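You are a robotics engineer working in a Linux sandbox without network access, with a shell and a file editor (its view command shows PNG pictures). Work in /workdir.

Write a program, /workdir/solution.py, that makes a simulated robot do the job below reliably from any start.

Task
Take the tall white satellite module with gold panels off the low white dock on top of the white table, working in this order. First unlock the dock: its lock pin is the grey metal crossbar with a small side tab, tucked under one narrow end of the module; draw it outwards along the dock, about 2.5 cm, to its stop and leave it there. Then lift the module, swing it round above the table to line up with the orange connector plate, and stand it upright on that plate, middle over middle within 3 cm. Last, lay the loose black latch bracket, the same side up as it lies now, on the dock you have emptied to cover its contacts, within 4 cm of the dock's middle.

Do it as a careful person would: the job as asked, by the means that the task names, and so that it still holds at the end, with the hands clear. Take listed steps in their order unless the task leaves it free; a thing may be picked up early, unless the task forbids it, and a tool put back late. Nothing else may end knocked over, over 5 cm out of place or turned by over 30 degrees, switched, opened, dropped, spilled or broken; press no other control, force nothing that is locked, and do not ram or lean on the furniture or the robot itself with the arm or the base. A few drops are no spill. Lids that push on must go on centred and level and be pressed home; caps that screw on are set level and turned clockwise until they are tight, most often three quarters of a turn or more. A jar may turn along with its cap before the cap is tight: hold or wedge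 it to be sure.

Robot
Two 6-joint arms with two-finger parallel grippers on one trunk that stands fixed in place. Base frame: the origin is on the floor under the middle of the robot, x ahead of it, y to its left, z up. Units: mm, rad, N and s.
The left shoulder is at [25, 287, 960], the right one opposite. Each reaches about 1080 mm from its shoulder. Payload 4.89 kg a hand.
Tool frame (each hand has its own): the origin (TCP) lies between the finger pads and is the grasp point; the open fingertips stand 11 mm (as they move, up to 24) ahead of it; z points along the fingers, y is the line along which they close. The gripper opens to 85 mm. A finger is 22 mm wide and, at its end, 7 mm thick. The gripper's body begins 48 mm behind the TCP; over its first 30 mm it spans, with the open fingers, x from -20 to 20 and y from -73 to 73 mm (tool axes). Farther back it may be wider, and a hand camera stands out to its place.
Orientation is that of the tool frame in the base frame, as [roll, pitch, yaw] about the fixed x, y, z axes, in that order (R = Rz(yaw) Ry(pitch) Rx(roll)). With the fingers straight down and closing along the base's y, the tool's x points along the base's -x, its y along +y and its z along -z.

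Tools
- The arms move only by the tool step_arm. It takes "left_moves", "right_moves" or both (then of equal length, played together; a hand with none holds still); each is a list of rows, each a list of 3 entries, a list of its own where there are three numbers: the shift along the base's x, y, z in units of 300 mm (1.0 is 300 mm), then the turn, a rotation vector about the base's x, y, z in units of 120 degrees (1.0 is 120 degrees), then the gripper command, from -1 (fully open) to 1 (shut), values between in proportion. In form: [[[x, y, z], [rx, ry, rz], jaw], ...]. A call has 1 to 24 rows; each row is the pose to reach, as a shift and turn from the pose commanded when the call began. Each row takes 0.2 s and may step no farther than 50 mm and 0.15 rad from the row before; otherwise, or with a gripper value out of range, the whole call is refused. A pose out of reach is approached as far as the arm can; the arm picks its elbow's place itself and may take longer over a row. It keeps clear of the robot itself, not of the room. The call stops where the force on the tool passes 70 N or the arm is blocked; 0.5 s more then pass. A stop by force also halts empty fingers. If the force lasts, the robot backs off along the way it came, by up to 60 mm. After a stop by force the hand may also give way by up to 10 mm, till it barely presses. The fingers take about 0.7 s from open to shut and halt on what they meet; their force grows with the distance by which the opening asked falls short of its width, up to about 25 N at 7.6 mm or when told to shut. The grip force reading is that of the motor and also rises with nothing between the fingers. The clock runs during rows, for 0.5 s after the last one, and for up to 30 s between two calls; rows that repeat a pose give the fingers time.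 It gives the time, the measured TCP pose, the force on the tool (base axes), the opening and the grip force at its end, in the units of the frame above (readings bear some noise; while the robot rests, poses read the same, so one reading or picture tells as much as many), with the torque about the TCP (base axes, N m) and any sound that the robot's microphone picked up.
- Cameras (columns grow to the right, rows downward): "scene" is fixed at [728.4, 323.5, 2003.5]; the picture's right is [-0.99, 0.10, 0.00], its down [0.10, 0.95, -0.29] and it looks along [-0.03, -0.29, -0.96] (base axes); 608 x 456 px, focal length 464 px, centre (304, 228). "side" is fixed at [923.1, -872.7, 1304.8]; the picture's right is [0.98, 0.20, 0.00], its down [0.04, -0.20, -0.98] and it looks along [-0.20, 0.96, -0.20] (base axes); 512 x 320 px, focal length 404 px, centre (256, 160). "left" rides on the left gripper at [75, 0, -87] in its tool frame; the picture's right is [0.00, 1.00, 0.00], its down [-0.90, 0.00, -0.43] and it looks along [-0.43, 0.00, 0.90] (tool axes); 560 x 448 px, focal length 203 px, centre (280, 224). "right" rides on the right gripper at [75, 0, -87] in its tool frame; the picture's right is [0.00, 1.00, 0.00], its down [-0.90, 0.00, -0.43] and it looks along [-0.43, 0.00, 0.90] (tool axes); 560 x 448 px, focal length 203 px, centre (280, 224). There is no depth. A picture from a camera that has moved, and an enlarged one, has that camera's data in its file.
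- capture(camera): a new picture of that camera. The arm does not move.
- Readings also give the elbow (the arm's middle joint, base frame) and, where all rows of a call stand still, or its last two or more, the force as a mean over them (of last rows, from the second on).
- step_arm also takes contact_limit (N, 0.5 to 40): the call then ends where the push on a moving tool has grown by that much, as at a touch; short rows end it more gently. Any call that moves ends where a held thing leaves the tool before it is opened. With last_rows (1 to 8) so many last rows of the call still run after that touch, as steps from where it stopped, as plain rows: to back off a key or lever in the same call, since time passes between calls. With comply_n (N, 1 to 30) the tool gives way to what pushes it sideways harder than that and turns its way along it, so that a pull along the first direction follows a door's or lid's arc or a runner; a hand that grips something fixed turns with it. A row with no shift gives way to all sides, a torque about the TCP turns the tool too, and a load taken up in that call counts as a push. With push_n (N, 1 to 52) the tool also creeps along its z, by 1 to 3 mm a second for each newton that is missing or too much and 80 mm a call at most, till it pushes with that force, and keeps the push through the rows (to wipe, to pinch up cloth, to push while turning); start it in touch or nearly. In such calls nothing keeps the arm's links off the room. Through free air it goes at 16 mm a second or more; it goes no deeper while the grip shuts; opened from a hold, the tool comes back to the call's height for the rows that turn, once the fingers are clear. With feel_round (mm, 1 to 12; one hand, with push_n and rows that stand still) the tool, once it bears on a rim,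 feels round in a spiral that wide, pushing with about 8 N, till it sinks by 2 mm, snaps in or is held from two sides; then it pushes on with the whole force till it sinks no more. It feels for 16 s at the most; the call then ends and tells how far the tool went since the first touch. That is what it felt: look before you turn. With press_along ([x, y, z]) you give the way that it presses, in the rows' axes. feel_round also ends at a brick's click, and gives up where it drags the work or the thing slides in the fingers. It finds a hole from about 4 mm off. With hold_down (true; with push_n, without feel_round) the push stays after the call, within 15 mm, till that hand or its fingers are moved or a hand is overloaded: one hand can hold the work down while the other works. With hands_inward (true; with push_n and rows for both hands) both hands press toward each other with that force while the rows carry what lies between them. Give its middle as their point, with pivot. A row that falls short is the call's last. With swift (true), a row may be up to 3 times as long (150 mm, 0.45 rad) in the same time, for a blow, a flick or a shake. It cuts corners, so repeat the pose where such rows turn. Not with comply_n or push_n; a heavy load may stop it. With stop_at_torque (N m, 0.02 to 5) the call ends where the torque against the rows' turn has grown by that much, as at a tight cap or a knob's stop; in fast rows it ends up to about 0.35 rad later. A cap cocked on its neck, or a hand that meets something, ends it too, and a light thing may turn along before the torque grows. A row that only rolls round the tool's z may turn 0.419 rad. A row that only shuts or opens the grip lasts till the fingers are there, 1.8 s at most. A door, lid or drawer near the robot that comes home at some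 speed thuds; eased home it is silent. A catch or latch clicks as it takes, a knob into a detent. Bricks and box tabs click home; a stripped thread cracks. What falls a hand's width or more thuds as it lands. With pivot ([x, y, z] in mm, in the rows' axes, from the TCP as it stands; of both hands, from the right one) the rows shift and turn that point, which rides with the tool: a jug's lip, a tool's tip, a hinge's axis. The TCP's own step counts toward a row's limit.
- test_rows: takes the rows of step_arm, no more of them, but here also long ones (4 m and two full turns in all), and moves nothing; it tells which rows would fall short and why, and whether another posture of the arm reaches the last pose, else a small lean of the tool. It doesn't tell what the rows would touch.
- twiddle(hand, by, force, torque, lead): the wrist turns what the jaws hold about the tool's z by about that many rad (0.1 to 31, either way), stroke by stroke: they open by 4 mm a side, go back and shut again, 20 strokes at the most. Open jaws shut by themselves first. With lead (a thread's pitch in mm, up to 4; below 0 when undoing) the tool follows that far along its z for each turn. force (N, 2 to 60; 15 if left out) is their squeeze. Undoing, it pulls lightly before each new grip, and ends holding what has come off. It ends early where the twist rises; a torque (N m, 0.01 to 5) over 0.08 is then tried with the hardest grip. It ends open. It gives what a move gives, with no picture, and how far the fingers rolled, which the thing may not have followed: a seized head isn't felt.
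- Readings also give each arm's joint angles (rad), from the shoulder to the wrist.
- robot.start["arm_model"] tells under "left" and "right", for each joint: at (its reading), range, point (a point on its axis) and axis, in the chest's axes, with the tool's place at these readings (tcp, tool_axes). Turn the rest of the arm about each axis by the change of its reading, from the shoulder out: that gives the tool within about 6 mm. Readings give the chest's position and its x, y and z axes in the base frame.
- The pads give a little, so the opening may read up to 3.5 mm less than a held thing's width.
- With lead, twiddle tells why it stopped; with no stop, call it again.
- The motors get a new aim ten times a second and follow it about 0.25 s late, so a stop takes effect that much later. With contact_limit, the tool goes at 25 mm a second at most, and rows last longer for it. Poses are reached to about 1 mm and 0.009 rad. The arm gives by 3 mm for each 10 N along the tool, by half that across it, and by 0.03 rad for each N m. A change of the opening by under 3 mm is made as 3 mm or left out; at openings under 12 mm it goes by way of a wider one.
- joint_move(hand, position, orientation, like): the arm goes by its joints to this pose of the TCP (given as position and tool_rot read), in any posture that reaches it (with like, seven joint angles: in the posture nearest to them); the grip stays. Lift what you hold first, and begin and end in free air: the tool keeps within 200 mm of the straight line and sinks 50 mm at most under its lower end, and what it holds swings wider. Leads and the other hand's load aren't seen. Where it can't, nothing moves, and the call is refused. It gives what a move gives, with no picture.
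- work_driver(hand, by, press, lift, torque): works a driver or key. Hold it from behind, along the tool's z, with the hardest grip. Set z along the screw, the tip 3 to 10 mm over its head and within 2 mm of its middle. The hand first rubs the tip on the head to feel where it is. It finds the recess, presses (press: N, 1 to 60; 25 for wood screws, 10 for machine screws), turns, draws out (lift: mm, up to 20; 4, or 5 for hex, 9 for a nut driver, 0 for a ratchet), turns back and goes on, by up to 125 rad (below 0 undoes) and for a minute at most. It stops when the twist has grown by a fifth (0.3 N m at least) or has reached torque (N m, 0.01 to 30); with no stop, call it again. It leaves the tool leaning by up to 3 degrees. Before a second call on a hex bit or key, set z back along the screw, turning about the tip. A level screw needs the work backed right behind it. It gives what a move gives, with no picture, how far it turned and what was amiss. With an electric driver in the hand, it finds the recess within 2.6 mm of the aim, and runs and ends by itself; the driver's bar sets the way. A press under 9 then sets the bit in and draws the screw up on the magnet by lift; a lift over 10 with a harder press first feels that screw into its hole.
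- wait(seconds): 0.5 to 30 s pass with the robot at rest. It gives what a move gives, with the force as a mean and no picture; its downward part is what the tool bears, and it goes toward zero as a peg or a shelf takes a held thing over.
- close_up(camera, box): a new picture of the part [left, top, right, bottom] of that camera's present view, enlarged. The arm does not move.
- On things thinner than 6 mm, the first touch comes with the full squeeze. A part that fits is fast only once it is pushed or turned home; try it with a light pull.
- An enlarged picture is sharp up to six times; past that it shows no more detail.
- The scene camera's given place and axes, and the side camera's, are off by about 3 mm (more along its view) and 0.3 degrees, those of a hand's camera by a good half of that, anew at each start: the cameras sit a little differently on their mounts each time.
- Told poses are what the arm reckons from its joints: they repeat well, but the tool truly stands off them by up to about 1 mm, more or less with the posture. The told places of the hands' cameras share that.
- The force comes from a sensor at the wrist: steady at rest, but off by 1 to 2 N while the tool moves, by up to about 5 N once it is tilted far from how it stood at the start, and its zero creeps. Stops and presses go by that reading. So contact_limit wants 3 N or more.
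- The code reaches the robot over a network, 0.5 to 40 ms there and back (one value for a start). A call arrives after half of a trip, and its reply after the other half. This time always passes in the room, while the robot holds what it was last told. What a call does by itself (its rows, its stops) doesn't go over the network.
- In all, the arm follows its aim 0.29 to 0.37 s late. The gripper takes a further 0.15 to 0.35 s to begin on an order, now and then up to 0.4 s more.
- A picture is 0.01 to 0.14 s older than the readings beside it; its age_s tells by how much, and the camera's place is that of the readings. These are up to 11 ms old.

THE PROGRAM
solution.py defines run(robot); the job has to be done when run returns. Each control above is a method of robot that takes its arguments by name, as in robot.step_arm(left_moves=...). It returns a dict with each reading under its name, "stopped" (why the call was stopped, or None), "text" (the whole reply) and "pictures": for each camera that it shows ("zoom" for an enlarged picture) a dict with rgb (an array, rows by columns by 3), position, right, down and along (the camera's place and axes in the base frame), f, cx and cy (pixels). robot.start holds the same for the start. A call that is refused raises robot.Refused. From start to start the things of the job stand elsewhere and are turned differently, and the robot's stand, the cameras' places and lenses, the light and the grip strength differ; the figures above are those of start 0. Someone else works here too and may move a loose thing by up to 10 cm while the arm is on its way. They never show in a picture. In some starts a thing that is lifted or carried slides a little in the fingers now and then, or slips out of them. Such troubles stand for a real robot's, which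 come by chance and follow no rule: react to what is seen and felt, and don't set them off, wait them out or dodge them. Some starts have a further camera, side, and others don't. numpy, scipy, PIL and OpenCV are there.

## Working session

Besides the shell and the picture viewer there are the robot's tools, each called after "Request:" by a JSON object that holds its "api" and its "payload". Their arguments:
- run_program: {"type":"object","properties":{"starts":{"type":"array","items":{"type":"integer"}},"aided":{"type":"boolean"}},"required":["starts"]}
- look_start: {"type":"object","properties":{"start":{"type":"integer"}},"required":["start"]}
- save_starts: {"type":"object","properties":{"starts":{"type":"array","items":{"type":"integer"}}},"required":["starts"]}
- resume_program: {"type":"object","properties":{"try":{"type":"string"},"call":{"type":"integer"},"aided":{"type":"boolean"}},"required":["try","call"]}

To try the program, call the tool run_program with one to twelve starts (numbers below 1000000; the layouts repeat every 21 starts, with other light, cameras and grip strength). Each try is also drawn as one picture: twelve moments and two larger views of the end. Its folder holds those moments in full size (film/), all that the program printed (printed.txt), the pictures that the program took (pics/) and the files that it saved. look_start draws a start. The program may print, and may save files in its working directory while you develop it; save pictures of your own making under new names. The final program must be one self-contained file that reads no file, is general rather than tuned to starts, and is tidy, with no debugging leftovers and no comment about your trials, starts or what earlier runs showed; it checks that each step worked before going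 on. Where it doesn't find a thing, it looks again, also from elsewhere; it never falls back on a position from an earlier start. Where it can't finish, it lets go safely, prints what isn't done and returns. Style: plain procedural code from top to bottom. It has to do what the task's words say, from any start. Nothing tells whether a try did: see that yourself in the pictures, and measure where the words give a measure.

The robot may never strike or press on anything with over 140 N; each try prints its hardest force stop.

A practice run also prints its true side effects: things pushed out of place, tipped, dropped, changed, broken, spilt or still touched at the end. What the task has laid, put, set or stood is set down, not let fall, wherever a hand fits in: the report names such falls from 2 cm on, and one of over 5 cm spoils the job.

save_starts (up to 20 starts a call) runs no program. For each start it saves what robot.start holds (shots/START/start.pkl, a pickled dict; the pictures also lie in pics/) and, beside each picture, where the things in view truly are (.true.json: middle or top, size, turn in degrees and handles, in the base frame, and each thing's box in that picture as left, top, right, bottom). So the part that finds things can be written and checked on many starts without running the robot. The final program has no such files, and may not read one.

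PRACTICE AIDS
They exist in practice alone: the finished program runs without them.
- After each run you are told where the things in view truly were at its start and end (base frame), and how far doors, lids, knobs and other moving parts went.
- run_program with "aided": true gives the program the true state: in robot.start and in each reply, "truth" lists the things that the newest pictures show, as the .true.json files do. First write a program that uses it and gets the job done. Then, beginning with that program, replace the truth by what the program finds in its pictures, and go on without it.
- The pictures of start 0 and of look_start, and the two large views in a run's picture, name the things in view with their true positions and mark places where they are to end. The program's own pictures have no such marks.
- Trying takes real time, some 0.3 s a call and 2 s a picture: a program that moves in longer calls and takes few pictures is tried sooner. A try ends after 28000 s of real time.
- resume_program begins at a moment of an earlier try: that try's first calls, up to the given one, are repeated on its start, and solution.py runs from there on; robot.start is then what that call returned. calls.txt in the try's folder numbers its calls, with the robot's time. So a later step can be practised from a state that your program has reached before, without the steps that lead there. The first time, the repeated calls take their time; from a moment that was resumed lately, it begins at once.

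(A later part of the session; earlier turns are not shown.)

```bash
cd /workdir && cat src/e_task.py src/z_log.py
```

```text
# ---------------------------------------------------------------- close looks

def nearest_hands(pose):
    return HANDS if pose[1, 3] > 0 else HANDS[::-1]


def wall_view(hand, module):
    """The direction from which a hand best sees the markers in one of the module's walls."""
    across = module[:3, 1] * np.sign(module[:3, 1] @ (ARM_BASE * MIRROR[hand] - module[:3, 3]))
    return across + 0.4 * Z


def inspect(job, name):
    """Measures a thing at rest with a hand's camera. False if it is not where it was thought to be."""
    pose = job.things[name]
    for hand in nearest_hands(pose):
        park(job, OTHER[hand])
        view = (wall_view(hand, pose), 400) if name == 'module' else (np.array([-0.4, 0, 1]), 320, ['module'])
        if viewpoint(job, hand, spot(pose, 0, 0, SIZE[name][2] / 2), *view):
            picture = snap(job, hand, corners(pose, SIZE[name], 25))
            near = best_of(picture, name, [pose @ turn(Z, twist) for twist in (-3, 0, 3)], 18)
            seen, share = fit(picture, name, near, upright=name != 'module' and tilt_of(pose) < 1.5)
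            log(job, 'inspect', name, hand, seen, share)
            if share < 0.6 and name != 'plate':
                seen, share = askew_fit(picture, name, pose)
                log(job, 'inspect askew', name, hand, seen, share)
            if share > 0.5:
                job.things[name] = standing(name, seen)
            return share > 0.5
    raise Trouble(f'no camera could be brought to the {name}')


def measure(job, name):
    """Brings a thing's pose up to date, searching for it if it has moved."""
    for _ in range(3):
        if inspect(job, name):
            return job.things[name]
        locate(job, name)
    raise Trouble(f'the {name} could not be measured')


# ---------------------------------------------------------------- step 1: the lock pin

TAB = np.array([84.0, -69.5, 73.0])     # the lock pin's tab in the dock's frame, while locked
PIN_TRAVEL = 26.0


def pin_grip(job):
    """A hand, and its pose for pinching the tab from the side, camera underneath."""
    dock = job.things['dock']
    for slope, hand in product((45, 40, 50, 35, 55), nearest_hands(dock)):
        z = Y * np.sin(np.radians(slope)) - Z * np.cos(np.radians(slope))
        pose = pointing(TAB - 17 * z, z, -Y)
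        stations = dock @ np.array([pose @ shift(0, 0, -STAND_OFF), pose, shift(PIN_TRAVEL + 6) @ pose])
        if arm_room(job, hand, stations).min() > 4:
            return hand, pose
    raise Trouble('no arm reaches the lock pin')


def unlock(job):
    hand, pose = pin_grip(job)
    dock = job.things['dock']
    park(job, OTHER[hand])
    drawn = 0.0
    for short in (0, 3, -2, 5):
        grip = dock @ shift(drawn) @ pose @ shift(0, 0, -short)
        job.jaw[hand] = 40
        travel(job, hand, grip @ shift(0, 0, -STAND_OFF))
        follow(job, hand, [grip @ shift(0, 0, -20)], 20)
        follow(job, hand, [grip], 4, contact_limit=6)
        set_jaw(job, hand, 0)
        squeeze = job.reading[hand + '_finger_force']
        log(job, 'tab', hand)
        at_stop = False
        if 4.5 < opening(job, hand) < 12:
            follow(job, hand, [shift(*(PIN_TRAVEL - 6 - drawn) * dock[:3, 0]) @ tool(job, hand)], 4, contact_limit=20)
            log(job, 'pull1', hand)
            at_stop = not follow(job, hand, [shift(*14 * dock[:3, 0]) @ tool(job, hand)], 1, contact_limit=5)
            drawn = spot(inverse(dock) @ tool(job, hand))[0] - TAB[0]
            at_stop = at_stop and drawn > PIN_TRAVEL - 5 and 4.5 < opening(job, hand) < 12
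            log(job, 'pull2', hand, drawn)
        set_jaw(job, hand, 36)
        follow(job, hand, [tool(job, hand) @ shift(0, 0, -STAND_OFF)], 20)
        if at_stop:
            job.grips = {'module': module_grips(squeeze), 'bracket': bracket_grips()}
            return
    raise Trouble('the lock pin is not drawn to its stop')


# ---------------------------------------------------------------- carrying

def holds(job, hand, name):
    return 12 < opening(job, hand) < 36 if name == 'module' else abs(opening(job, hand) - BRACKET_WIDTH) < 8


def carry(job, hand, name, way, pace, **options):
    """Moves the held thing. False if it has left the fingers."""
    if not follow(job, hand, way, pace, **options) and holds(job, hand, name):
        raise Trouble(f'the arm was stopped while carrying the {name}')
    return holds(job, hand, name)


def release(job, hand, name):
    """Lets go and backs away."""
    set_jaw(job, hand, 48 if name == 'module' else 85)
    job.holder = None
    here = tool(job, hand)
    follow(job, hand, [here @ shift(0, 0, -STAND_OFF) if name == 'module' else shift(0, 0, 45) @ here], 15)


# ---------------------------------------------------------------- step 2: the module

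def lean_of(pose):
    """By how much the module's top leans towards its +y (its swing) and towards its +x (its nod)."""
    return np.degrees([np.arctan2(-pose[2, 1], pose[2, 2]), -np.arcsin(pose[2, 0])])


def leaning(point, swing, nod):
    return about(point, Y, nod) @ about(point, X, -swing)


def take_module(job, hand, grip):
    """Takes the module by its bar, as deep as the fingers go, and lifts it. False if it is not held."""
    stand = job.things['module']
    back, pose, rise, _ = stand @ np.array(grip.take)
    job.jaw[hand] = 48
    travel(job, hand, back)
    follow(job, hand, [pose @ shift(0, 0, -20)], 20)
    job.tare = torque(job, hand)
    if not follow(job, hand, [pose @ shift(0, 0, -6)], 4, contact_limit=5):
        log(job, 'early touch', hand)
        return False
    set_jaw(job, hand, grip.width + 6)
    follow(job, hand, [shift(*stand[:3, :3] @ grip.inward * 5) @ pose], 1, contact_limit=3)
    log(job, 'deep', hand, np.round(stand[:3, :3].T @ gap(pose, tool(job, hand))[0], 1))
    set_jaw(job, hand, 0)
    log(job, 'bar shut', hand)
    if not holds(job, hand, 'module'):
        return False
    job.holder = hand
    return carry(job, hand, 'module', [rise, lifted('module', stand) @ grip.pose], 5, contact_limit=30)


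def felt_module(job, hand, grip):
    """The held module's pose, as far as the torque of its weight about the bar tells."""
    lever = grip.pose[1, 3] - BAR[1] - (grip.pose[:3, :3] @ (torque(job, hand) - job.tare))[0] / MODULE_WEIGHT
    offset = BAR - [0, 0, SIZE['module'][2] / 2]
    swing = np.arctan2(-offset[1], offset[2]) - np.arcsin(np.clip(lever / np.linalg.norm(offset), -1, 1))
    return tool(job, hand) @ inverse(grip.pose) @ leaning(BAR, np.degrees(swing), 0)


def watch(job, hand, grip, with_plate):
    """The other hand's look at the held module, and at the plate under it: their poses as that camera
    sees them (None for a thing that is not there)."""
    felt, plate = felt_module(job, hand, grip), job.things['plate']
    upright = tool(job, hand) @ inverse(grip.pose)
    guesses = [upright @ leaning(BAR, swing, nod) for swing in range(-4, 34, 2) for nod in range(-6, 7, 2)]
    wanted = [corners(pose, SIZE['module'], 15) for pose in (felt, upright)] + [corners(plate, SIZE['plate'], 15)] * with_plate
    picture = snap(job, OTHER[hand], np.vstack(wanted))
    module, share = fit(picture, 'module', best_of(picture, 'module', guesses, 9), upright=False)
    log(job, 'watch', 'module', hand, module, share, 'felt', lean_of(felt)[0])
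    if share < 0.5 or not with_plate:
        return module if share >= 0.5 else None, None
    plate, share = fit(picture, 'plate', best_of(picture, 'plate', [plate @ turn(Z, twist) for twist in (-3, 0, 3)], 15))
    log(job, 'watch', 'plate', hand, plate, share)
    return module, plate if share > 0.4 else None


def roll_upright(job, hand, module, edge):
    """Rolls the module upright about the edge it has landed on and hands its weight over."""
    swing, nod = lean_of(module)
    pivot = np.add(edge, [75 * np.sign(nod), 0, 0])
    rolls = [module @ inverse(leaning(pivot, swing, nod)) @ leaning(pivot, swing * k, nod * k) @ inverse(module) for k in np.linspace(1, 0, 9)]
    here, bar = tool(job, hand), spot(module, *BAR)
    way = np.array(rolls) @ here
    if arm_room(job, hand, np.array([*way, way[-1] @ shift(0, 0, -STAND_OFF)]), ['module']).min() < 0:
        way = [shift(*spot(roll, *bar) - bar) @ here for roll in rolls]
        log(job, 'plain roll')
    follow(job, hand, way, 6)
    log(job, 'rolled', hand)
    follow(job, hand, [shift(0, 0, -7) @ tool(job, hand)], 1, contact_limit=9)
    log(job, 'pressed', hand)


def stand_module(job, hand, grip, end, goal):
    """Stands the hovering module at its end pose, on a seat of the plate or on the table, under the other
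    hand's eye. It may hang aslant, so it is landed on the edge that hangs lowest. False if it fails."""
    on_plate = goal is not None
    edge, clearance = ((0, 42, 0), 27) if goal == 0 else ((0, 54, 0), 14)
    job.things['module'] = felt_module(job, hand, grip)
    ahead = joints(hand, end @ np.array(grip.put))
    if not viewpoint(job, OTHER[hand], spot(end, 0, 0, 120), wall_view(OTHER[hand], end), 430, others=ahead):
        log(job, 'no viewpoint')
        return False
    for offset in (0, 2.5, -2.5, 5, -5):
        for _ in range(5):
            module, plate = watch(job, hand, grip, on_plate)
            if module is None or on_plate and plate is None:
                return False
            seat = level(*plate[:3, 3], yaw_of(plate)) @ SEATS[goal][0] @ shift(offset) if on_plate else end
            aim = shift(0, 0, clearance) @ seat @ leaning(edge, *lean_of(module))
            miss = spot(aim, *edge) - spot(module, *edge)
            log(job, 'miss', hand, np.round(seat[:3, :3].T @ miss, 1), round(wrap(yaw_of(aim) - yaw_of(module)), 1))
            if np.linalg.norm(miss[:2]) < (1.2 if on_plate else 5) and abs(wrap(yaw_of(aim) - yaw_of(module))) < 1:
                break
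            moved = aim @ inverse(module)
            slanted = [moved @ module @ about(BAR, X, more) @ inverse(module) @ tool(job, hand) for more in range(0, 21, 4)]
            slanted = [pose for pose in slanted if arm_room(job, hand, pose, ['module']) > 0]
            if not slanted or not carry(job, hand, 'module', slanted[:1], 10):
                return False
        else:
            return False
        above = tool(job, hand)
        follow(job, hand, [shift(0, 0, miss[2] - clearance - 8) @ above], 2, contact_limit=4)
        log(job, 'touch', hand, round(tool(job, hand)[2, 3] - above[2, 3], 1))
        module = watch(job, hand, grip, False)[0] if holds(job, hand, 'module') else None
        if module is not None and min(spot(module @ shift(x), *edge)[2] for x in (-75, 75)) - seat[2, 3] < 7:
            roll_upright(job, hand, module, edge)
            job.things['module'] = end
            if on_plate:
                job.things['plate'] = level(*plate[:2, 3], TABLE, yaw_of(plate))
            return True
        if not carry(job, hand, 'module', [above], 6):
            return False
    return False


def module_is_seated(job):
    pose = inverse(job.things['plate']) @ job.things['module']
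    log(job, 'module on plate', pose)
    return np.hypot(*pose[:2, 3]) < 24 and 18 < pose[2, 3] < 52 and tilt_of(pose) < 4 and abs(wrap(2 * yaw_of(pose))) < 16


def move_module(job):
    prices = [cost for _, cost in SEATS]

    def seats():
        return [(job.things['plate'] @ pose, price) for (pose, _), price in zip(SEATS, prices)]

    for _ in range(8):
        start = measure(job, 'module')
        if module_is_seated(job):
            return
        if box_distance(start[None, :3, 3], job.things['plate'], SIZE['plate']) > 40:
            measure(job, 'plate')
        hand, grip, end, goal = plan(job, 'module', seats())
        log(job, 'plan', job.note, goal, end)
        park(job, OTHER[hand])
        job.grip = grip
        held = take_module(job, hand, grip)
        for attempt in range(4):
            way = held and carry_way(job, 'module', hand, grip, start, end)
            held = held and carry(job, hand, 'module', way, 10)
            if not held or stand_module(job, hand, grip, end, goal) or not holds(job, hand, 'module'):
                break
            log(job, 'back', hand)
            park(job, OTHER[hand])
            held = carry(job, hand, 'module', way[::-1], 10)
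            job.things['module'] = start
            if held:
                before = job.things['plate']
                if np.linalg.norm(gap(before, measure(job, 'plate'))[0]) < 8 and goal is not None:
                    prices[goal] += 100
                _, _, end, goal = plan(job, 'module', seats(), (hand, grip))
                log(job, 'plan', job.note, goal, end)
                park(job, OTHER[hand])
        else:
            raise Trouble('the module cannot be stood on the plate')
        log(job, 'release', hand)
        release(job, hand, 'module')
    raise Trouble('the module is not standing on the plate')


# ---------------------------------------------------------------- step 3: the bracket

def take_bracket(job, hand, grip):
    """Takes the bracket across its waist after a last look at it, and lifts it. False if it is not held."""
    stand = job.things['bracket']
    job.jaw[hand] = 85
    travel(job, hand, stand @ grip.take[0])
    picture = snap(job, hand, corners(stand, SIZE['bracket'], 25))
    seen, share = fit(picture, 'bracket', best_of(picture, 'bracket', [stand], 9))
    log(job, 'last look', hand, inverse(stand) @ seen, share)
    if share < 0.35:
        return False
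    deeper = 5 if tilt_of(stand) > 3 else 0
    pose = stand @ shift(0, 0, -deeper) @ grip.pose
    follow(job, hand, [stand @ shift(0, 0, 30) @ grip.pose], 20)
    follow(job, hand, [pose], 4, contact_limit=5)
    if np.linalg.norm(gap(tool(job, hand), pose)[0]) > 6 + deeper:
        log(job, 'early touch', hand, np.round(gap(tool(job, hand), pose)[0], 1))
        return False
    set_jaw(job, hand, 0)
    log(job, 'waist shut', hand)
    if not holds(job, hand, 'bracket'):
        return False
    job.holder = hand
    up = lifted('bracket', stand)
    return carry(job, hand, 'bracket', [shift(*gap(stand, up)[0]) @ pose, up @ grip.pose], 8)


def bracket_is_laid(job):
    pose = inverse(job.things['dock']) @ job.things['bracket']
    log(job, 'bracket on dock', pose)
    return np.hypot(*pose[:2, 3]) < 32 and pose[2, 3] > 55 and tilt_of(pose) < 6 and abs(pose[0, 0]) > 0.65


def move_bracket(job):
    for _ in range(8):
        start = measure(job, 'bracket')
        if bracket_is_laid(job):
            return
        hand, grip, end, goal = plan(job, 'bracket', [(job.things['dock'] @ pose, cost) for pose, cost in BEDS])
        log(job, 'plan', job.note, goal, end)
        park(job, OTHER[hand])
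        job.grip = grip
        if take_bracket(job, hand, grip) and carry(job, hand, 'bracket', carry_way(job, 'bracket', hand, grip, start, end), 14):
            follow(job, hand, [shift(0, 0, -5) @ end @ grip.pose], 2, contact_limit=4)
            log(job, 'laid', hand, np.round(gap(end @ grip.pose, tool(job, hand))[0], 1))
            job.things['bracket'] = end
        release(job, hand, 'bracket')
        if job.things['bracket'] is not end:
            locate(job, 'bracket')
    raise Trouble('the bracket is not lying on the dock')


# ---------------------------------------------------------------- the job

def survey(job):
    """Finds the things. The dock is hidden under the module, which stands squarely on it."""
    for name in ('module', 'plate', 'bracket'):
        locate(job, name)
    clutter(job)
    module = measure(job, 'module')
    job.things['dock'] = level(*module[:2, 3], TABLE, yaw_of(module))


def put_down(job):
    """Sets down whatever is held, right where it is."""
    hand = job.holder
    name = next((name for name in ('module', 'bracket') if hand and holds(job, hand, name)), None)
    if name == 'module':
        module = felt_module(job, hand, job.grip)
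        held = inverse(tool(job, hand)) @ module
    if name:
        follow(job, hand, [shift(0, 0, -160) @ tool(job, hand)], 4, contact_limit=4)
        if name == 'module':
            roll_upright(job, hand, tool(job, hand) @ held, (0, 54, 0))
        release(job, hand, name)


def run(robot):
    job = begin(robot)
    steps = [(survey, 'find the things'), (unlock, 'unlock the dock'), (move_module, 'stand the module on the plate'),
             (move_bracket, 'lay the bracket on the dock'), (move_module, 'check that the module still stands on the plate')]
    try:
        while steps:
            steps[0][0](job)
            steps.pop(0)
    except (Trouble, robot.Refused) as trouble:
        print(f'Stopped: {trouble}. Not done:', '; '.join(text for _, text in steps))
        log(job, 'STOPPED', trouble)
    try:
        put_down(job)
        for hand in HANDS:
            park(job, hand)
    except (Trouble, robot.Refused) as trouble:
        print(f'The arms are not parked: {trouble}')


NAMES={'module':'satellite module','dock':'corner dock','plate':'spare connector plate','bracket':'small latch bracket'}
def truths(o):
    T={t['name']:t for t in o.get('truth',[])}
    return {k:(T[n]['centre'],T[n]['yaw'],T[n]['tilt'],T[n]['foot_top_z'][0]) for k,n in NAMES.items() if n in T}
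LOG=open('log.txt','w')
def fmt(a):
    if isinstance(a,np.ndarray) and a.shape==(4,4):
        return f"[{a[0,3]:.1f} {a[1,3]:.1f} {a[2,3]:.1f} yaw {yaw_of(a):.1f} sw {lean_of(a)[0]:.1f} nod {lean_of(a)[1]:.1f}]"
    if isinstance(a,float): return f'{a:.2f}'
    return str(a)
def log(job,*a):
    o=job.reading; s=f"{o['clock']:.0f}s "+' '.join(map(fmt,a))
    if len(a)>1 and isinstance(a[1],str) and a[1] in HANDS:
        h=a[1]; s+=f" | F{np.round(force(job,h)).astype(int).tolist()} op {opening(job,h)} N {o[h+'_finger_force']} {str(o.get('stopped') or '')[:40]}"
    LOG.write(s+'\n'); LOG.flush()
_send=send
def send(job,hand,poses,**o):
    ok=_send(job,hand,poses,**o)
    odd=[l for l in job.reading['text'].split('\n') if not l.startswith(('clock','left','right','chest'))]
    e=np.linalg.norm(gap(tool(job,hand),poses[-1])[0])
    if (odd and not o.get('contact_limit')) or (ok and e>6): log(job,'   !!',hand,round(e,1),' '.join(odd)[:200],angles(job,hand).round(2))
    return ok
```

Request:
{"api": "run_program", "payload": {"starts": [315,317,318,319,325,328]}}

```text
start 315: the program ran to its end; ended at 252 s after 111 calls; force stops 0; side effects: none; picture: runs/033_start315/film.png
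truly, at the start (base frame, mm): corner dock lock pin middle [930.0, -175.0, 985.0], slid to 26.0 (shut 0.0, open 26.0); satellite module middle [963.0, -118.0, 1100.0], turned -107.0 degrees; spare connector plate middle [848.0, 316.0, 942.0], turned -91.0 degrees; small latch bracket middle [738.0, -164.0, 930.0], turned 56.0 degrees; corner dock middle [963.0, -118.0, 956.0], turned -107.0 degrees
truly, at the end (base frame, mm): corner dock lock pin middle [922.0, -200.0, 985.0], slid to -0.0 (shut 0.0, open 26.0); satellite module middle [861.0, 316.0, 1072.0], turned -91.0 degrees; spare connector plate middle [848.0, 316.0, 942.0], turned -91.0 degrees; small latch bracket middle [964.0, -118.0, 1005.0], turned 63.0 degrees; corner dock middle [963.0, -118.0, 956.0], turned -107.0 degrees
truly, parts that move: corner dock lock pin slides from 0 (shut) to 26 (open) mm: 26 at the start, -0 to 26 on the way, -0 at the end; corner dock contact block slides from 0 (shut) to 3 (open) mm: -0 at the start, -0 to -0 on the way, -0 at the end

start 317: the program ran to its end; ended at 212 s after 95 calls; force stops 0; side effects: none; picture: runs/033_start317/film.png
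truly, at the start (base frame, mm): corner dock lock pin middle [860.0, -246.0, 985.0], slid to 26.0 (shut 0.0, open 26.0); satellite module middle [892.0, -189.0, 1100.0], turned -107.0 degrees; spare connector plate middle [779.0, 361.0, 942.0], turned -50.0 degrees; small latch bracket middle [634.0, -242.0, 930.0], turned -177.0 degrees; corner dock middle [892.0, -189.0, 956.0], turned -107.0 degrees
truly, at the end (base frame, mm): corner dock lock pin middle [852.0, -271.0, 985.0], slid to -0.0 (shut 0.0, open 26.0); satellite module middle [790.0, 367.0, 1072.0], turned -50.0 degrees; spare connector plate middle [779.0, 361.0, 942.0], turned -50.0 degrees; small latch bracket middle [889.0, -188.0, 1005.0], turned 73.0 degrees; corner dock middle [892.0, -189.0, 956.0], turned -107.0 degrees
truly, parts that move: corner dock lock pin slides from 0 (shut) to 26 (open) mm: 26 at the start, -0 to 26 on the way, -0 at the end; corner dock contact block slides from 0 (shut) to 3 (open) mm: -0 at the start, -0 to -0 on the way, -0 at the end

start 318: the program ran to its end; ended at 227 s after 101 calls; force stops 0; side effects: none; picture: runs/033_start318/film.png
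truly, at the start (base frame, mm): corner dock lock pin middle [1001.0, -246.0, 985.0], slid to 26.0 (shut 0.0, open 26.0); satellite module middle [1034.0, -189.0, 1100.0], turned -107.0 degrees; spare connector plate middle [967.0, 184.0, 942.0], turned -72.0 degrees; small latch bracket middle [832.0, -214.0, 930.0], turned -153.0 degrees; corner dock middle [1034.0, -189.0, 956.0], turned -107.0 degrees
truly, at the end (base frame, mm): corner dock lock pin middle [993.0, -271.0, 985.0], slid to 0.0 (shut 0.0, open 26.0); satellite module middle [976.0, 190.0, 1072.0], turned -72.0 degrees; spare connector plate middle [967.0, 184.0, 942.0], turned -72.0 degrees; small latch bracket middle [1029.0, -188.0, 1005.0], turned -126.0 degrees; corner dock middle [1034.0, -189.0, 956.0], turned -107.0 degrees
truly, parts that move: corner dock lock pin slides from 0 (shut) to 26 (open) mm: 26 at the start, -0 to 26 on the way, 0 at the end; corner dock contact block slides from 0 (shut) to 3 (open) mm: -0 at the start, -0 to -0 on the way, -0 at the end

start 319: the program ran to its end; ended at 231 s after 102 calls; force stops 0; side effects: none; picture: runs/033_start319/film.png
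truly, at the start (base frame, mm): corner dock lock pin middle [859.0, -246.0, 985.0], slid to 26.0 (shut 0.0, open 26.0); satellite module middle [892.0, -189.0, 1100.0], turned -107.0 degrees; spare connector plate middle [764.0, 268.0, 942.0], turned -32.0 degrees; small latch bracket middle [747.0, -30.0, 930.0], turned -180.0 degrees; corner dock middle [892.0, -189.0, 956.0], turned -107.0 degrees
truly, at the end (base frame, mm): corner dock lock pin middle [852.0, -271.0, 985.0], slid to -0.0 (shut 0.0, open 26.0); satellite module middle [770.0, 276.0, 1072.0], turned -33.0 degrees; spare connector plate middle [764.0, 268.0, 942.0], turned -32.0 degrees; small latch bracket middle [889.0, -189.0, 1005.0], turned 73.0 degrees; corner dock middle [892.0, -189.0, 956.0], turned -107.0 degrees
truly, parts that move: corner dock lock pin slides from 0 (shut) to 26 (open) mm: 26 at the start, -0 to 26 on the way, -0 at the end; corner dock contact block slides from 0 (shut) to 3 (open) mm: -0 at the start, -0 to -0 on the way, -0 at the end

start 325: the program ran to its end; ended at 303 s after 123 calls; force stops 0; side effects: none; picture: runs/033_start325/film.png
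truly, at the start (base frame, mm): corner dock lock pin middle [930.0, -105.0, 985.0], slid to 26.0 (shut 0.0, open 26.0); satellite module middle [963.0, -47.0, 1100.0], turned -107.0 degrees; spare connector plate middle [855.0, 360.0, 942.0], turned -119.0 degrees; small latch bracket middle [800.0, 28.0, 930.0], turned -154.0 degrees; corner dock middle [963.0, -47.0, 956.0], turned -107.0 degrees
truly, at the end (base frame, mm): corner dock lock pin middle [922.0, -130.0, 985.0], slid to -0.0 (shut 0.0, open 26.0); satellite module middle [864.0, 354.0, 1072.0], turned -119.0 degrees; spare connector plate middle [855.0, 360.0, 942.0], turned -119.0 degrees; small latch bracket middle [966.0, -49.0, 1005.0], turned 53.0 degrees; corner dock middle [963.0, -47.0, 956.0], turned -107.0 degrees
truly, parts that move: corner dock lock pin slides from 0 (shut) to 26 (open) mm: 26 at the start, -0 to 26 on the way, -0 at the end; corner dock contact block slides from 0 (shut) to 3 (open) mm: -0 at the start, -0 to -0 on the way, -0 at the end

start 328: the program ran to its end; ended at 225 s after 99 calls; force stops 0; side effects: none; picture: runs/033_start328/film.png
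truly, at the start (base frame, mm): corner dock lock pin middle [789.0, -529.0, 985.0], slid to 26.0 (shut 0.0, open 26.0); satellite module middle [822.0, -472.0, 1100.0], turned -107.0 degrees; spare connector plate middle [870.0, 78.0, 942.0], turned -178.0 degrees; small latch bracket middle [653.0, -286.0, 930.0], turned 127.0 degrees; corner dock middle [822.0, -472.0, 956.0], turned -107.0 degrees
truly, at the end (base frame, mm): corner dock lock pin middle [781.0, -554.0, 985.0], slid to -0.0 (shut 0.0, open 26.0); satellite module middle [869.0, 70.0, 1072.0], turned -178.0 degrees; spare connector plate middle [870.0, 79.0, 942.0], turned -179.0 degrees; small latch bracket middle [821.0, -471.0, 1005.0], turned 73.0 degrees; corner dock middle [822.0, -472.0, 956.0], turned -107.0 degrees
truly, parts that move: corner dock lock pin slides from 0 (shut) to 26 (open) mm: 26 at the start, -0 to 26 on the way, -0 at the end; corner dock contact block slides from 0 (shut) to 3 (open) mm: -0 at the start, -0 to -0 on the way, -0 at the end
```

Request:
{"api": "run_program", "payload": {"starts": [330,331,332,335,316,321,324,326,329,333,334]}}

```text
start 330: the program ran to its end; ended at 308 s after 117 calls; force stops 0; side effects: module tipped; module was dropped, not set down; satellite module was let fall 11 cm into its place; picture: runs/034_start330/film.png
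truly, at the start (base frame, mm): corner dock lock pin middle [1001.0, -246.0, 985.0], slid to 26.0 (shut 0.0, open 26.0); satellite module middle [1034.0, -189.0, 1100.0], turned -107.0 degrees; spare connector plate middle [942.0, 350.0, 942.0], turned 40.0 degrees; small latch bracket middle [813.0, -115.0, 930.0], turned 178.0 degrees; corner dock middle [1034.0, -189.0, 956.0], turned -107.0 degrees
truly, at the end (base frame, mm): corner dock lock pin middle [993.0, -271.0, 985.0], slid to 0.3 (shut 0.0, open 26.0); satellite module middle [876.0, -10.0, 975.0], turned -119.0 degrees; spare connector plate middle [942.0, 350.0, 942.0], turned 40.0 degrees; small latch bracket middle [830.0, -232.0, 930.0], turned 167.0 degrees; corner dock middle [1034.0, -189.0, 956.0], turned -107.0 degrees
truly, parts that move: corner dock lock pin slides from 0 (shut) to 26 (open) mm: 26 at the start, -0 to 26 on the way, 0.3 at the end; corner dock contact block slides from 0 (shut) to 3 (open) mm: -0 at the start, -0 to -0 on the way, -0 at the end
Stopped: the module could not be measured. Not done: stand the module on the plate; lay the bracket on the dock; check that the module still stands on the plate

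start 331: the program ran to its end; ended at 166 s after 84 calls; force stops 0; side effects: satellite module was let fall 4 cm into its place; picture: runs/034_start331/film.png
truly, at the start (base frame, mm): corner dock lock pin middle [860.0, -317.0, 985.0], slid to 26.0 (shut 0.0, open 26.0); satellite module middle [893.0, -259.0, 1100.0], turned -107.0 degrees; spare connector plate middle [752.0, 192.0, 942.0], turned -171.0 degrees; small latch bracket middle [767.0, -157.0, 930.0], turned 16.0 degrees; corner dock middle [893.0, -259.0, 956.0], turned -107.0 degrees
truly, at the end (base frame, mm): corner dock lock pin middle [852.0, -342.0, 985.0], slid to -0.0 (shut 0.0, open 26.0); satellite module middle [737.0, 32.0, 1045.0], turned -163.0 degrees; spare connector plate middle [752.0, 192.0, 942.0], turned -171.0 degrees; small latch bracket middle [767.0, -157.0, 930.0], turned 16.0 degrees; corner dock middle [893.0, -259.0, 956.0], turned -107.0 degrees
truly, parts that move: corner dock lock pin slides from 0 (shut) to 26 (open) mm: 26 at the start, -0 to 26 on the way, -0 at the end; corner dock contact block slides from 0 (shut) to 3 (open) mm: -0 at the start, -0 to -0 on the way, -0 at the end
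Stopped: the module could not be measured. Not done: stand the module on the plate; lay the bracket on the dock; check that the module still stands on the plate

start 332: the program ran to its end; ended at 215 s after 98 calls; force stops 0; side effects: none; picture: runs/034_start332/film.png
truly, at the start (base frame, mm): corner dock lock pin middle [859.0, -388.0, 985.0], slid to 26.0 (shut 0.0, open 26.0); satellite module middle [892.0, -330.0, 1100.0], turned -107.0 degrees; spare connector plate middle [779.0, 210.0, 942.0], turned -43.0 degrees; small latch bracket middle [748.0, -228.0, 930.0], turned 84.0 degrees; corner dock middle [892.0, -330.0, 956.0], turned -107.0 degrees
truly, at the end (base frame, mm): corner dock lock pin middle [852.0, -413.0, 985.0], slid to -0.0 (shut 0.0, open 26.0); satellite module middle [788.0, 218.0, 1072.0], turned -44.0 degrees; spare connector plate middle [779.0, 210.0, 942.0], turned -44.0 degrees; small latch bracket middle [894.0, -329.0, 1005.0], turned 73.0 degrees; corner dock middle [892.0, -330.0, 956.0], turned -107.0 degrees
truly, parts that move: corner dock lock pin slides from 0 (shut) to 26 (open) mm: 26 at the start, -0 to 26 on the way, -0 at the end; corner dock contact block slides from 0 (shut) to 3 (open) mm: -0 at the start, -0 to -0 on the way, -0 at the end

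start 335: the program ran to its end; ended at 216 s after 97 calls; force stops 0; side effects: none; picture: runs/034_start335/film.png
truly, at the start (base frame, mm): corner dock lock pin middle [860.0, -246.0, 985.0], slid to 26.0 (shut 0.0, open 26.0); satellite module middle [892.0, -189.0, 1100.0], turned -107.0 degrees; spare connector plate middle [901.0, 403.0, 942.0], turned 103.0 degrees; small latch bracket middle [740.0, -174.0, 930.0], turned 110.0 degrees; corner dock middle [892.0, -189.0, 956.0], turned -107.0 degrees
truly, at the end (base frame, mm): corner dock lock pin middle [852.0, -271.0, 985.0], slid to -0.0 (shut 0.0, open 26.0); satellite module middle [903.0, 403.0, 1089.0], turned -77.0 degrees; spare connector plate middle [901.0, 403.0, 942.0], turned 103.0 degrees; small latch bracket middle [890.0, -186.0, 1005.0], turned 72.0 degrees; corner dock middle [892.0, -189.0, 956.0], turned -107.0 degrees
truly, parts that move: corner dock lock pin slides from 0 (shut) to 26 (open) mm: 26 at the start, -0 to 26 on the way, -0 at the end; corner dock contact block slides from 0 (shut) to 3 (open) mm: -0 at the start, -0 to -0 on the way, -0 at the end

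start 316: the program ran to its end; ended at 164 s after 73 calls; force stops 0; side effects: none; picture: runs/034_start316/film.png
truly, at the start (base frame, mm): corner dock lock pin middle [859.0, 36.0, 985.0], slid to 26.0 (shut 0.0, open 26.0); satellite module middle [892.0, 94.0, 1100.0], turned -107.0 degrees; spare connector plate middle [812.0, 670.0, 942.0], turned -78.0 degrees; small latch bracket middle [699.0, 144.0, 930.0], turned -107.0 degrees; corner dock middle [892.0, 94.0, 956.0], turned -107.0 degrees
truly, at the end (base frame, mm): corner dock lock pin middle [852.0, 12.0, 985.0], slid to 0.0 (shut 0.0, open 26.0); satellite module middle [823.0, 669.0, 1072.0], turned -78.0 degrees; spare connector plate middle [812.0, 670.0, 942.0], turned -78.0 degrees; small latch bracket middle [890.0, 92.0, 1005.0], turned 93.0 degrees; corner dock middle [892.0, 94.0, 956.0], turned -107.0 degrees
truly, parts that move: corner dock lock pin slides from 0 (shut) to 26 (open) mm: 26 at the start, -0 to 26 on the way, 0 at the end; corner dock contact block slides from 0 (shut) to 3 (open) mm: -0 at the start, -0 to -0 on the way, -0 at the end

start 321: the program ran to its end; ended at 173 s after 77 calls; force stops 0; side effects: none; picture: runs/034_start321/film.png
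truly, at the start (base frame, mm): corner dock lock pin middle [860.0, -246.0, 985.0], slid to 26.0 (shut 0.0, open 26.0); satellite module middle [892.0, -189.0, 1100.0], turned -107.0 degrees; spare connector plate middle [700.0, 91.0, 942.0], turned -30.0 degrees; small latch bracket middle [692.0, -188.0, 930.0], turned -34.0 degrees; corner dock middle [892.0, -189.0, 956.0], turned -107.0 degrees
truly, at the end (base frame, mm): corner dock lock pin middle [852.0, -271.0, 985.0], slid to -0.0 (shut 0.0, open 26.0); satellite module middle [706.0, 101.0, 1072.0], turned -30.0 degrees; spare connector plate middle [700.0, 91.0, 942.0], turned -30.0 degrees; small latch bracket middle [892.0, -187.0, 1005.0], turned 73.0 degrees; corner dock middle [892.0, -189.0, 956.0], turned -107.0 degrees
truly, parts that move: corner dock lock pin slides from 0 (shut) to 26 (open) mm: 26 at the start, -0 to 26 on the way, -0 at the end; corner dock contact block slides from 0 (shut) to 3 (open) mm: -0 at the start, -0 to -0 on the way, -0 at the end

start 324: the program ran to its end; ended at 183 s after 84 calls; force stops 0; side effects: module tipped; module was dropped, not set down; picture: runs/034_start324/film.png
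truly, at the start (base frame, mm): corner dock lock pin middle [860.0, -458.0, 985.0], slid to 26.0 (shut 0.0, open 26.0); satellite module middle [893.0, -401.0, 1100.0], turned -107.0 degrees; spare connector plate middle [774.0, 88.0, 942.0], turned -81.0 degrees; small latch bracket middle [680.0, -312.0, 930.0], turned -23.0 degrees; corner dock middle [893.0, -401.0, 956.0], turned -107.0 degrees
truly, at the end (base frame, mm): corner dock lock pin middle [852.0, -483.0, 985.0], slid to 0.0 (shut 0.0, open 26.0); satellite module middle [602.0, -297.0, 990.0], turned -88.0 degrees; spare connector plate middle [774.0, 88.0, 942.0], turned -81.0 degrees; small latch bracket middle [630.0, -289.0, 930.0], turned -11.0 degrees; corner dock middle [893.0, -401.0, 956.0], turned -107.0 degrees
truly, parts that move: corner dock lock pin slides from 0 (shut) to 26 (open) mm: 26 at the start, -0 to 26 on the way, 0 at the end; corner dock contact block slides from 0 (shut) to 3 (open) mm: -0 at the start, -0 to -0 on the way, -0 at the end
Stopped: the module could not be measured. Not done: stand the module on the plate; lay the bracket on the dock; check that the module still stands on the plate

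start 326: the program ran to its end; ended at 140 s after 66 calls; force stops 0; side effects: none; picture: runs/034_start326/film.png
truly, at the start (base frame, mm): corner dock lock pin middle [733.0, 18.0, 985.0], slid to 26.0 (shut 0.0, open 26.0); satellite module middle [797.0, 35.0, 1100.0], turned -152.0 degrees; spare connector plate middle [903.0, 341.0, 942.0], turned -127.0 degrees; small latch bracket middle [559.0, 158.0, 930.0], turned 162.0 degrees; corner dock middle [797.0, 35.0, 956.0], turned -152.0 degrees; square adapter plate middle [573.0, -597.0, 929.0], turned -92.0 degrees; front dock contact block middle [560.0, -890.0, 984.0], slid to -0.0 (shut 0.0, open 3.0)
truly, at the end (base frame, mm): corner dock lock pin middle [710.0, 6.0, 985.0], slid to -0.0 (shut 0.0, open 26.0); satellite module middle [909.0, 333.0, 1072.0], turned -127.0 degrees; spare connector plate middle [903.0, 341.0, 942.0], turned -127.0 degrees; small latch bracket middle [796.0, 37.0, 1005.0], turned 28.0 degrees; corner dock middle [797.0, 35.0, 956.0], turned -152.0 degrees
truly, parts that move: corner dock lock pin slides from 0 (shut) to 26 (open) mm: 26 at the start, -0 to 26 on the way, -0 at the end; front dock contact block slides from 0 (shut) to 3 (open) mm: -0 at the start, -0 to -0 on the way, -0 at the end; corner dock contact block slides from 0 (shut) to 3 (open) mm: -0 at the start, -0 to -0 on the way, -0 at the end

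start 329: the program ran to its end; ended at 395 s after 158 calls; force stops 0; side effects: module tipped; spare bracket on the floor; module was dropped, not set down; picture: runs/034_start329/film.png
truly, at the start (base frame, mm): corner dock lock pin middle [860.0, -600.0, 985.0], slid to 26.0 (shut 0.0, open 26.0); satellite module middle [893.0, -542.0, 1100.0], turned -107.0 degrees; spare connector plate middle [853.0, 0.0, 942.0], turned 137.0 degrees; small latch bracket middle [682.0, -434.0, 930.0], turned 137.0 degrees; corner dock middle [893.0, -542.0, 956.0], turned -107.0 degrees
truly, at the end (base frame, mm): corner dock lock pin middle [852.0, -625.0, 985.0], slid to -0.0 (shut 0.0, open 26.0); satellite module middle [611.0, -441.0, 975.0], turned -27.0 degrees; spare connector plate middle [853.0, 0.0, 942.0], turned 137.0 degrees; small latch bracket middle [492.0, -206.0, 15.0], turned 5.0 degrees; corner dock middle [893.0, -542.0, 956.0], turned -107.0 degrees
truly, parts that move: corner dock lock pin slides from 0 (shut) to 26 (open) mm: 26 at the start, -0 to 26 on the way, -0 at the end; corner dock contact block slides from 0 (shut) to 3 (open) mm: -0 at the start, -0 to -0 on the way, -0 at the end
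Stopped: the module could not be measured. Not done: stand the module on the plate; lay the bracket on the dock; check that the module still stands on the plate

start 333: the program ran to its end; ended at 149 s after 71 calls; force stops 0; side effects: none; picture: runs/034_start333/film.png
truly, at the start (base frame, mm): corner dock lock pin middle [789.0, 107.0, 985.0], slid to 26.0 (shut 0.0, open 26.0); satellite module middle [822.0, 164.0, 1100.0], turned -107.0 degrees; spare connector plate middle [695.0, 575.0, 942.0], turned -154.0 degrees; small latch bracket middle [554.0, 110.0, 930.0], turned 5.0 degrees; corner dock middle [822.0, 164.0, 956.0], turned -107.0 degrees
truly, at the end (base frame, mm): corner dock lock pin middle [781.0, 82.0, 985.0], slid to -0.0 (shut 0.0, open 26.0); satellite module middle [700.0, 562.0, 1072.0], turned -155.0 degrees; spare connector plate middle [695.0, 575.0, 942.0], turned -154.0 degrees; small latch bracket middle [822.0, 167.0, 1005.0], turned 73.0 degrees; corner dock middle [822.0, 164.0, 956.0], turned -107.0 degrees
truly, parts that move: corner dock lock pin slides from 0 (shut) to 26 (open) mm: 26 at the start, -0 to 26 on the way, -0 at the end; corner dock contact block slides from 0 (shut) to 3 (open) mm: -0 at the start, -0 to -0 on the way, -0 at the end

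start 334: the program ran to its end; ended at 384 s after 182 calls; force stops 0; side effects: none; picture: runs/034_start334/film.png
truly, at the start (base frame, mm): corner dock lock pin middle [859.0, 37.0, 985.0], slid to 26.0 (shut 0.0, open 26.0); satellite module middle [892.0, 94.0, 1100.0], turned -107.0 degrees; spare connector plate middle [756.0, 552.0, 942.0], turned -157.0 degrees; small latch bracket middle [783.0, 227.0, 930.0], turned 93.0 degrees; corner dock middle [892.0, 94.0, 956.0], turned -107.0 degrees
truly, at the end (base frame, mm): corner dock lock pin middle [852.0, 12.0, 985.0], slid to -0.0 (shut 0.0, open 26.0); satellite module middle [761.0, 539.0, 1072.0], turned -157.0 degrees; spare connector plate middle [756.0, 552.0, 942.0], turned -157.0 degrees; small latch bracket middle [783.0, 227.0, 930.0], turned 93.0 degrees; corner dock middle [892.0, 94.0, 956.0], turned -107.0 degrees
truly, parts that move: corner dock lock pin slides from 0 (shut) to 26 (open) mm: 26 at the start, -0 to 26 on the way, -0 at the end; corner dock contact block slides from 0 (shut) to 3 (open) mm: -0 at the start, -0 to -0 on the way, -0 at the end
Stopped: the bracket is not lying on the dock. Not done: lay the bracket on the dock; check that the module still stands on the plate
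```

```bash
cd /workdir/runs && for s in 330 331; do echo == $s; cut -c1-190 034_start$s/log.txt | grep -v -e 'tab ' -e pull1 -e pull2 | head -60; done
```

```text
== 330
6s locate module scene [1038.7 -187.5 972.1 yaw -107.3 sw -0.1 nod 0.0] 0.92
6s locate plate scene [944.3 350.2 921.8 yaw 40.6 sw 0.1 nod -0.1] 0.78
6s locate bracket scene [817.1 -113.7 918.9 yaw 178.2 sw -0.0 nod -0.0] 0.92
14s inspect module right [1038.7 -188.5 976.2 yaw -107.1 sw 0.0 nod 0.0] 0.98
33s inspect module right [1038.8 -187.9 976.8 yaw -106.9 sw -0.2 nod 0.1] 1.00
33s module on plate [-278.4 -470.0 55.0 yaw -147.5 sw -0.0 nod -0.0]
42s inspect plate left [944.4 350.4 920.8 yaw 40.4 sw 0.1 nod 0.1] 0.95
42s plan (np.float64(148.6967382423602), [('r', (35, -40)), ('l', (15, -30))]) None [910.9 75.8 920.0 yaw -122.1 sw -0.0 nod -0.0]
60s deep right [ 3.9 -3.2  4.8] | F[-1, 2, 0] op 32.8 N 0.1 stopped in row 5 (right hand): the force
61s bar shut right | F[-2, 0, 0] op 26.0 N 23.4 
74s    !! right 24.50 stopped in row 16 (right hand): the held thing left the tool; the commanded pose is now the measured one [0.43 0.82 0.59 2.3  1.58 2.33] | F[-1, 1, 1] op 0.0 N 19.2 sto
74s release right | F[-1, 1, 1] op 0.0 N 19.2 stopped in row 16 (right hand): the held
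81s inspect module right [1015.6 -183.4 969.4 yaw -96.2 sw 14.6 nod 5.6] 0.31
81s inspect askew module right [943.2 -83.5 1063.0 yaw -102.6 sw -16.9 nod 29.6] 0.38
87s locate module scene [892.6 559.4 978.6 yaw 47.1 sw -0.0 nod 0.0] 0.09
87s locate module scene [968.2 -187.9 974.3 yaw 72.6 sw -0.0 nod -0.0] 0.29
87s locate module scene [968.9 -187.8 972.3 yaw 72.6 sw 0.0 nod -0.0] 0.30
87s locate module scene [905.0 603.6 921.9 yaw 47.2 sw 0.0 nod 0.0] 0.08
87s locate module scene [985.6 -187.6 917.5 yaw 72.7 sw 0.0 nod -0.0] 0.31
87s locate module scene [415.2 109.4 922.1 yaw 44.0 sw 0.0 nod 0.0] 0.09
87s locate module scene [896.6 579.0 950.5 yaw 47.2 sw 0.0 nod 0.0] 0.08
87s locate module scene [976.8 -187.7 946.3 yaw 72.8 sw -0.0 nod -0.0] 0.29
87s locate module scene [977.4 -187.7 944.2 yaw 72.7 sw -0.0 nod -0.0] 0.29
87s locate module scene [890.7 564.7 965.4 yaw 47.0 sw -0.0 nod 0.0] 0.10
87s locate module scene [971.6 -187.9 963.5 yaw 72.7 sw -0.0 nod 0.0] 0.30
87s locate module scene [972.3 -187.8 961.1 yaw 72.8 sw -0.0 nod -0.0] 0.30
87s locate askew module scene [1057.5 -119.1 945.3 yaw 77.2 sw 13.8 nod -15.7] 0.43
87s locate askew module scene [997.6 -160.4 948.8 yaw 72.8 sw 2.9 nod -0.5] 0.39
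87s locate askew module scene [991.7 -156.8 967.9 yaw 72.9 sw 2.6 nod -0.6] 0.38
87s locate askew module scene [985.3 -157.0 995.7 yaw 72.7 sw 3.1 nod 0.2] 0.37
87s locate askew module scene [991.4 -152.2 978.0 yaw 73.2 sw 3.0 nod -1.6] 0.36
87s locate askew module scene [958.0 -186.4 1042.2 yaw 73.0 sw 2.2 nod -1.2] 0.32
87s locate askew module scene [958.7 -179.9 954.7 yaw 72.9 sw -4.0 nod -0.8] 0.31
87s locate askew module scene [921.1 580.2 1053.6 yaw -109.5 sw -11.5 nod 41.6] 0.30
87s locate askew module scene [959.5 586.3 1013.3 yaw -109.5 sw -19.8 nod 42.3] 0.24
87s locate askew module scene [990.2 602.3 989.9 yaw -109.6 sw -25.6 nod 39.6] 0.24
87s locate askew module scene [991.6 569.1 1029.9 yaw -109.6 sw -28.8 nod 39.9] 0.22
87s locate askew module scene [389.0 121.1 924.6 yaw 44.7 sw -7.4 nod -1.9] 0.18
118s locate module right [475.8 -86.8 977.0 yaw 44.9 sw -0.0 nod -0.0] 0.39
118s locate module right [614.6 56.3 973.5 yaw 45.1 sw -0.0 nod -0.1] 0.19
118s locate module right [473.2 -48.0 921.8 yaw 45.2 sw -0.0 nod -0.0] 0.41
118s locate module right [617.5 105.5 912.7 yaw 44.3 sw 0.0 nod -0.0] 0.16
118s locate module right [476.4 -65.1 948.8 yaw 45.1 sw 0.0 nod -0.0] 0.42
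118s locate module right [615.7 78.6 945.7 yaw 45.4 sw -0.0 nod 0.0] 0.18
118s locate module right [476.4 -75.0 961.9 yaw 45.0 sw -0.0 nod -0.0] 0.40
118s locate module right [615.0 62.5 966.0 yaw 45.0 sw -0.0 nod -0.0] 0.20
118s locate askew module right [419.8 19.2 935.6 yaw -135.3 sw 22.6 nod 2.5] 0.52
143s inspect module left [422.1 -19.1 945.6 yaw -143.6 sw 14.9 nod -1.7] 0.19
143s inspect askew module left [342.2 -24.5 1017.7 yaw 69.2 sw -19.2 nod 28.4] 0.25
148s locate module scene [892.9 559.9 978.3 yaw 46.8 sw 0.0 nod -0.0] 0.09
148s locate module scene [968.4 -188.0 973.7 yaw 72.6 sw -0.0 nod -0.0] 0.28
148s locate module scene [969.1 -187.9 971.5 yaw 72.7 sw 0.0 nod 0.0] 0.30
148s locate module scene [905.0 603.6 922.0 yaw 47.2 sw 0.0 nod 0.0] 0.08
148s locate module scene [985.6 -187.6 917.5 yaw 72.7 sw 0.0 nod -0.0] 0.31
148s locate module scene [415.8 108.5 922.3 yaw 45.4 sw 0.0 nod 0.0] 0.12
148s locate module scene [896.6 579.0 950.5 yaw 47.1 sw 0.0 nod 0.0] 0.09
148s locate module scene [976.8 -187.8 946.3 yaw 72.8 sw -0.0 nod 0.0] 0.29
148s locate module scene [977.4 -187.7 944.2 yaw 72.6 sw -0.0 nod -0.0] 0.29
148s locate module scene [890.9 564.9 965.4 yaw 46.8 sw 0.0 nod 0.0] 0.10
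148s locate module scene [971.9 -187.7 962.5 yaw 72.7 sw -0.0 nod -0.0] 0.29
== 331
6s locate module scene [893.1 -255.9 976.9 yaw -107.3 sw 0.2 nod 0.2] 0.91
7s locate plate scene [751.8 195.7 926.9 yaw -171.0 sw -0.0 nod 0.0] 0.73
7s locate bracket scene [766.5 -153.6 920.8 yaw 16.1 sw -0.0 nod -0.0] 0.83
13s inspect module right [891.9 -259.0 974.4 yaw -107.2 sw 0.1 nod -0.1] 1.00
31s inspect module right [892.3 -259.0 974.3 yaw -107.2 sw 0.0 nod -0.0] 1.00
31s module on plate [-67.8 471.0 55.0 yaw 63.8 sw -0.0 nod -0.0]
39s inspect plate left [749.7 193.7 922.2 yaw -171.0 sw -0.0 nod 0.1] 0.83
39s plan (np.float64(42.24384339833924), [('r', (20, -20)), ('l', (20, 0))]) None [741.4 -18.6 920.0 yaw -167.2 sw -0.0 nod -0.0]
56s deep right [ 0.7  0.7 -1.5] | F[-1, 0, 1] op 30.8 N 0.7 stopped in row 12 (right hand): the forc
58s bar shut right | F[-3, 0, 3] op 23.5 N 40.1 
75s watch module right [743.2 -11.9 973.2 yaw -167.0 sw 1.3 nod 0.8] 0.98 felt -4.34
75s miss right [  3.5   6.1 -37.9] -0.20 | F[0, 0, -13] op 24.0 N 39.8 
78s watch module right [740.3 -18.3 933.7 yaw -167.1 sw 1.8 nod 0.7] 0.96 felt -2.78
78s miss right [-0.8  0.6  1.9] -0.10 | F[0, 0, -12] op 24.0 N 39.8 
80s touch right -11.40 | F[0, 0, -10] op 23.5 N 39.9 stopped in row 10 (right hand): the forc
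80s watch module right [738.5 -20.2 923.0 yaw -167.3 sw 1.1 nod 0.4] 1.00 felt 7.12
82s rolled right | F[1, 0, -12] op 23.5 N 39.8 
84s pressed right | F[1, 0, -10] op 23.5 N 39.2 stopped in row 6 (right hand): the force
84s release right | F[1, 0, -10] op 23.5 N 39.2 stopped in row 6 (right hand): the force
96s inspect module right [740.5 -21.2 920.0 yaw -167.7 sw -0.3 nod 0.1] 0.98
96s module on plate [42.6 210.7 0.0 yaw 3.3 sw -0.0 nod -0.0]
105s inspect plate left [749.7 193.9 922.1 yaw -171.0 sw 0.0 nod 0.1] 0.83
105s plan (np.float64(4.16), [('l', (20, 0))]) 0 [750.4 182.9 947.0 yaw -171.0 sw -0.0 nod -0.0]
119s deep left [-0.8  0.3 -1.3] | F[0, 0, 1] op 30.5 N 0.0 stopped in row 11 (left hand): the force
120s bar shut left | F[-1, 3, 2] op 23.5 N 39.7 
126s    !! left 66.00 stopped in row 5 (left hand): the held thing left the tool; the commanded pose is now the measured one [0.22 0.57 0.62 1.35 1.26 0.45] | F[0, 0, 0] op 0.0 N 28.9 stoppe
126s release left | F[0, 0, 0] op 0.0 N 28.9 stopped in row 5 (left hand): the held t
138s inspect module right [733.8 -11.4 923.1 yaw -163.9 sw -6.9 nod -2.6] 0.42
138s inspect askew module right [721.7 -3.9 936.0 yaw -160.6 sw 8.2 nod -0.4] 0.37
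144s locate module scene [736.2 48.4 979.6 yaw -163.4 sw 0.0 nod -0.1] 0.67
148s inspect module left [746.9 60.2 971.9 yaw -166.4 sw -0.0 nod -0.0] 0.00
148s inspect askew module left [667.7 136.8 1034.8 yaw -163.4 sw -4.0 nod -12.6] 0.29
154s locate module scene [736.2 48.4 979.6 yaw -163.4 sw 0.0 nod -0.1] 0.67
159s inspect module left [746.9 60.2 971.8 yaw -166.4 sw -0.0 nod -0.0] 0.00
159s inspect askew module left [628.5 154.5 1060.0 yaw -1.4 sw 6.8 nod 30.7] 0.25
164s locate module scene [736.2 48.5 979.6 yaw -163.4 sw 0.0 nod -0.1] 0.67
164s STOPPED the module could not be measured
```

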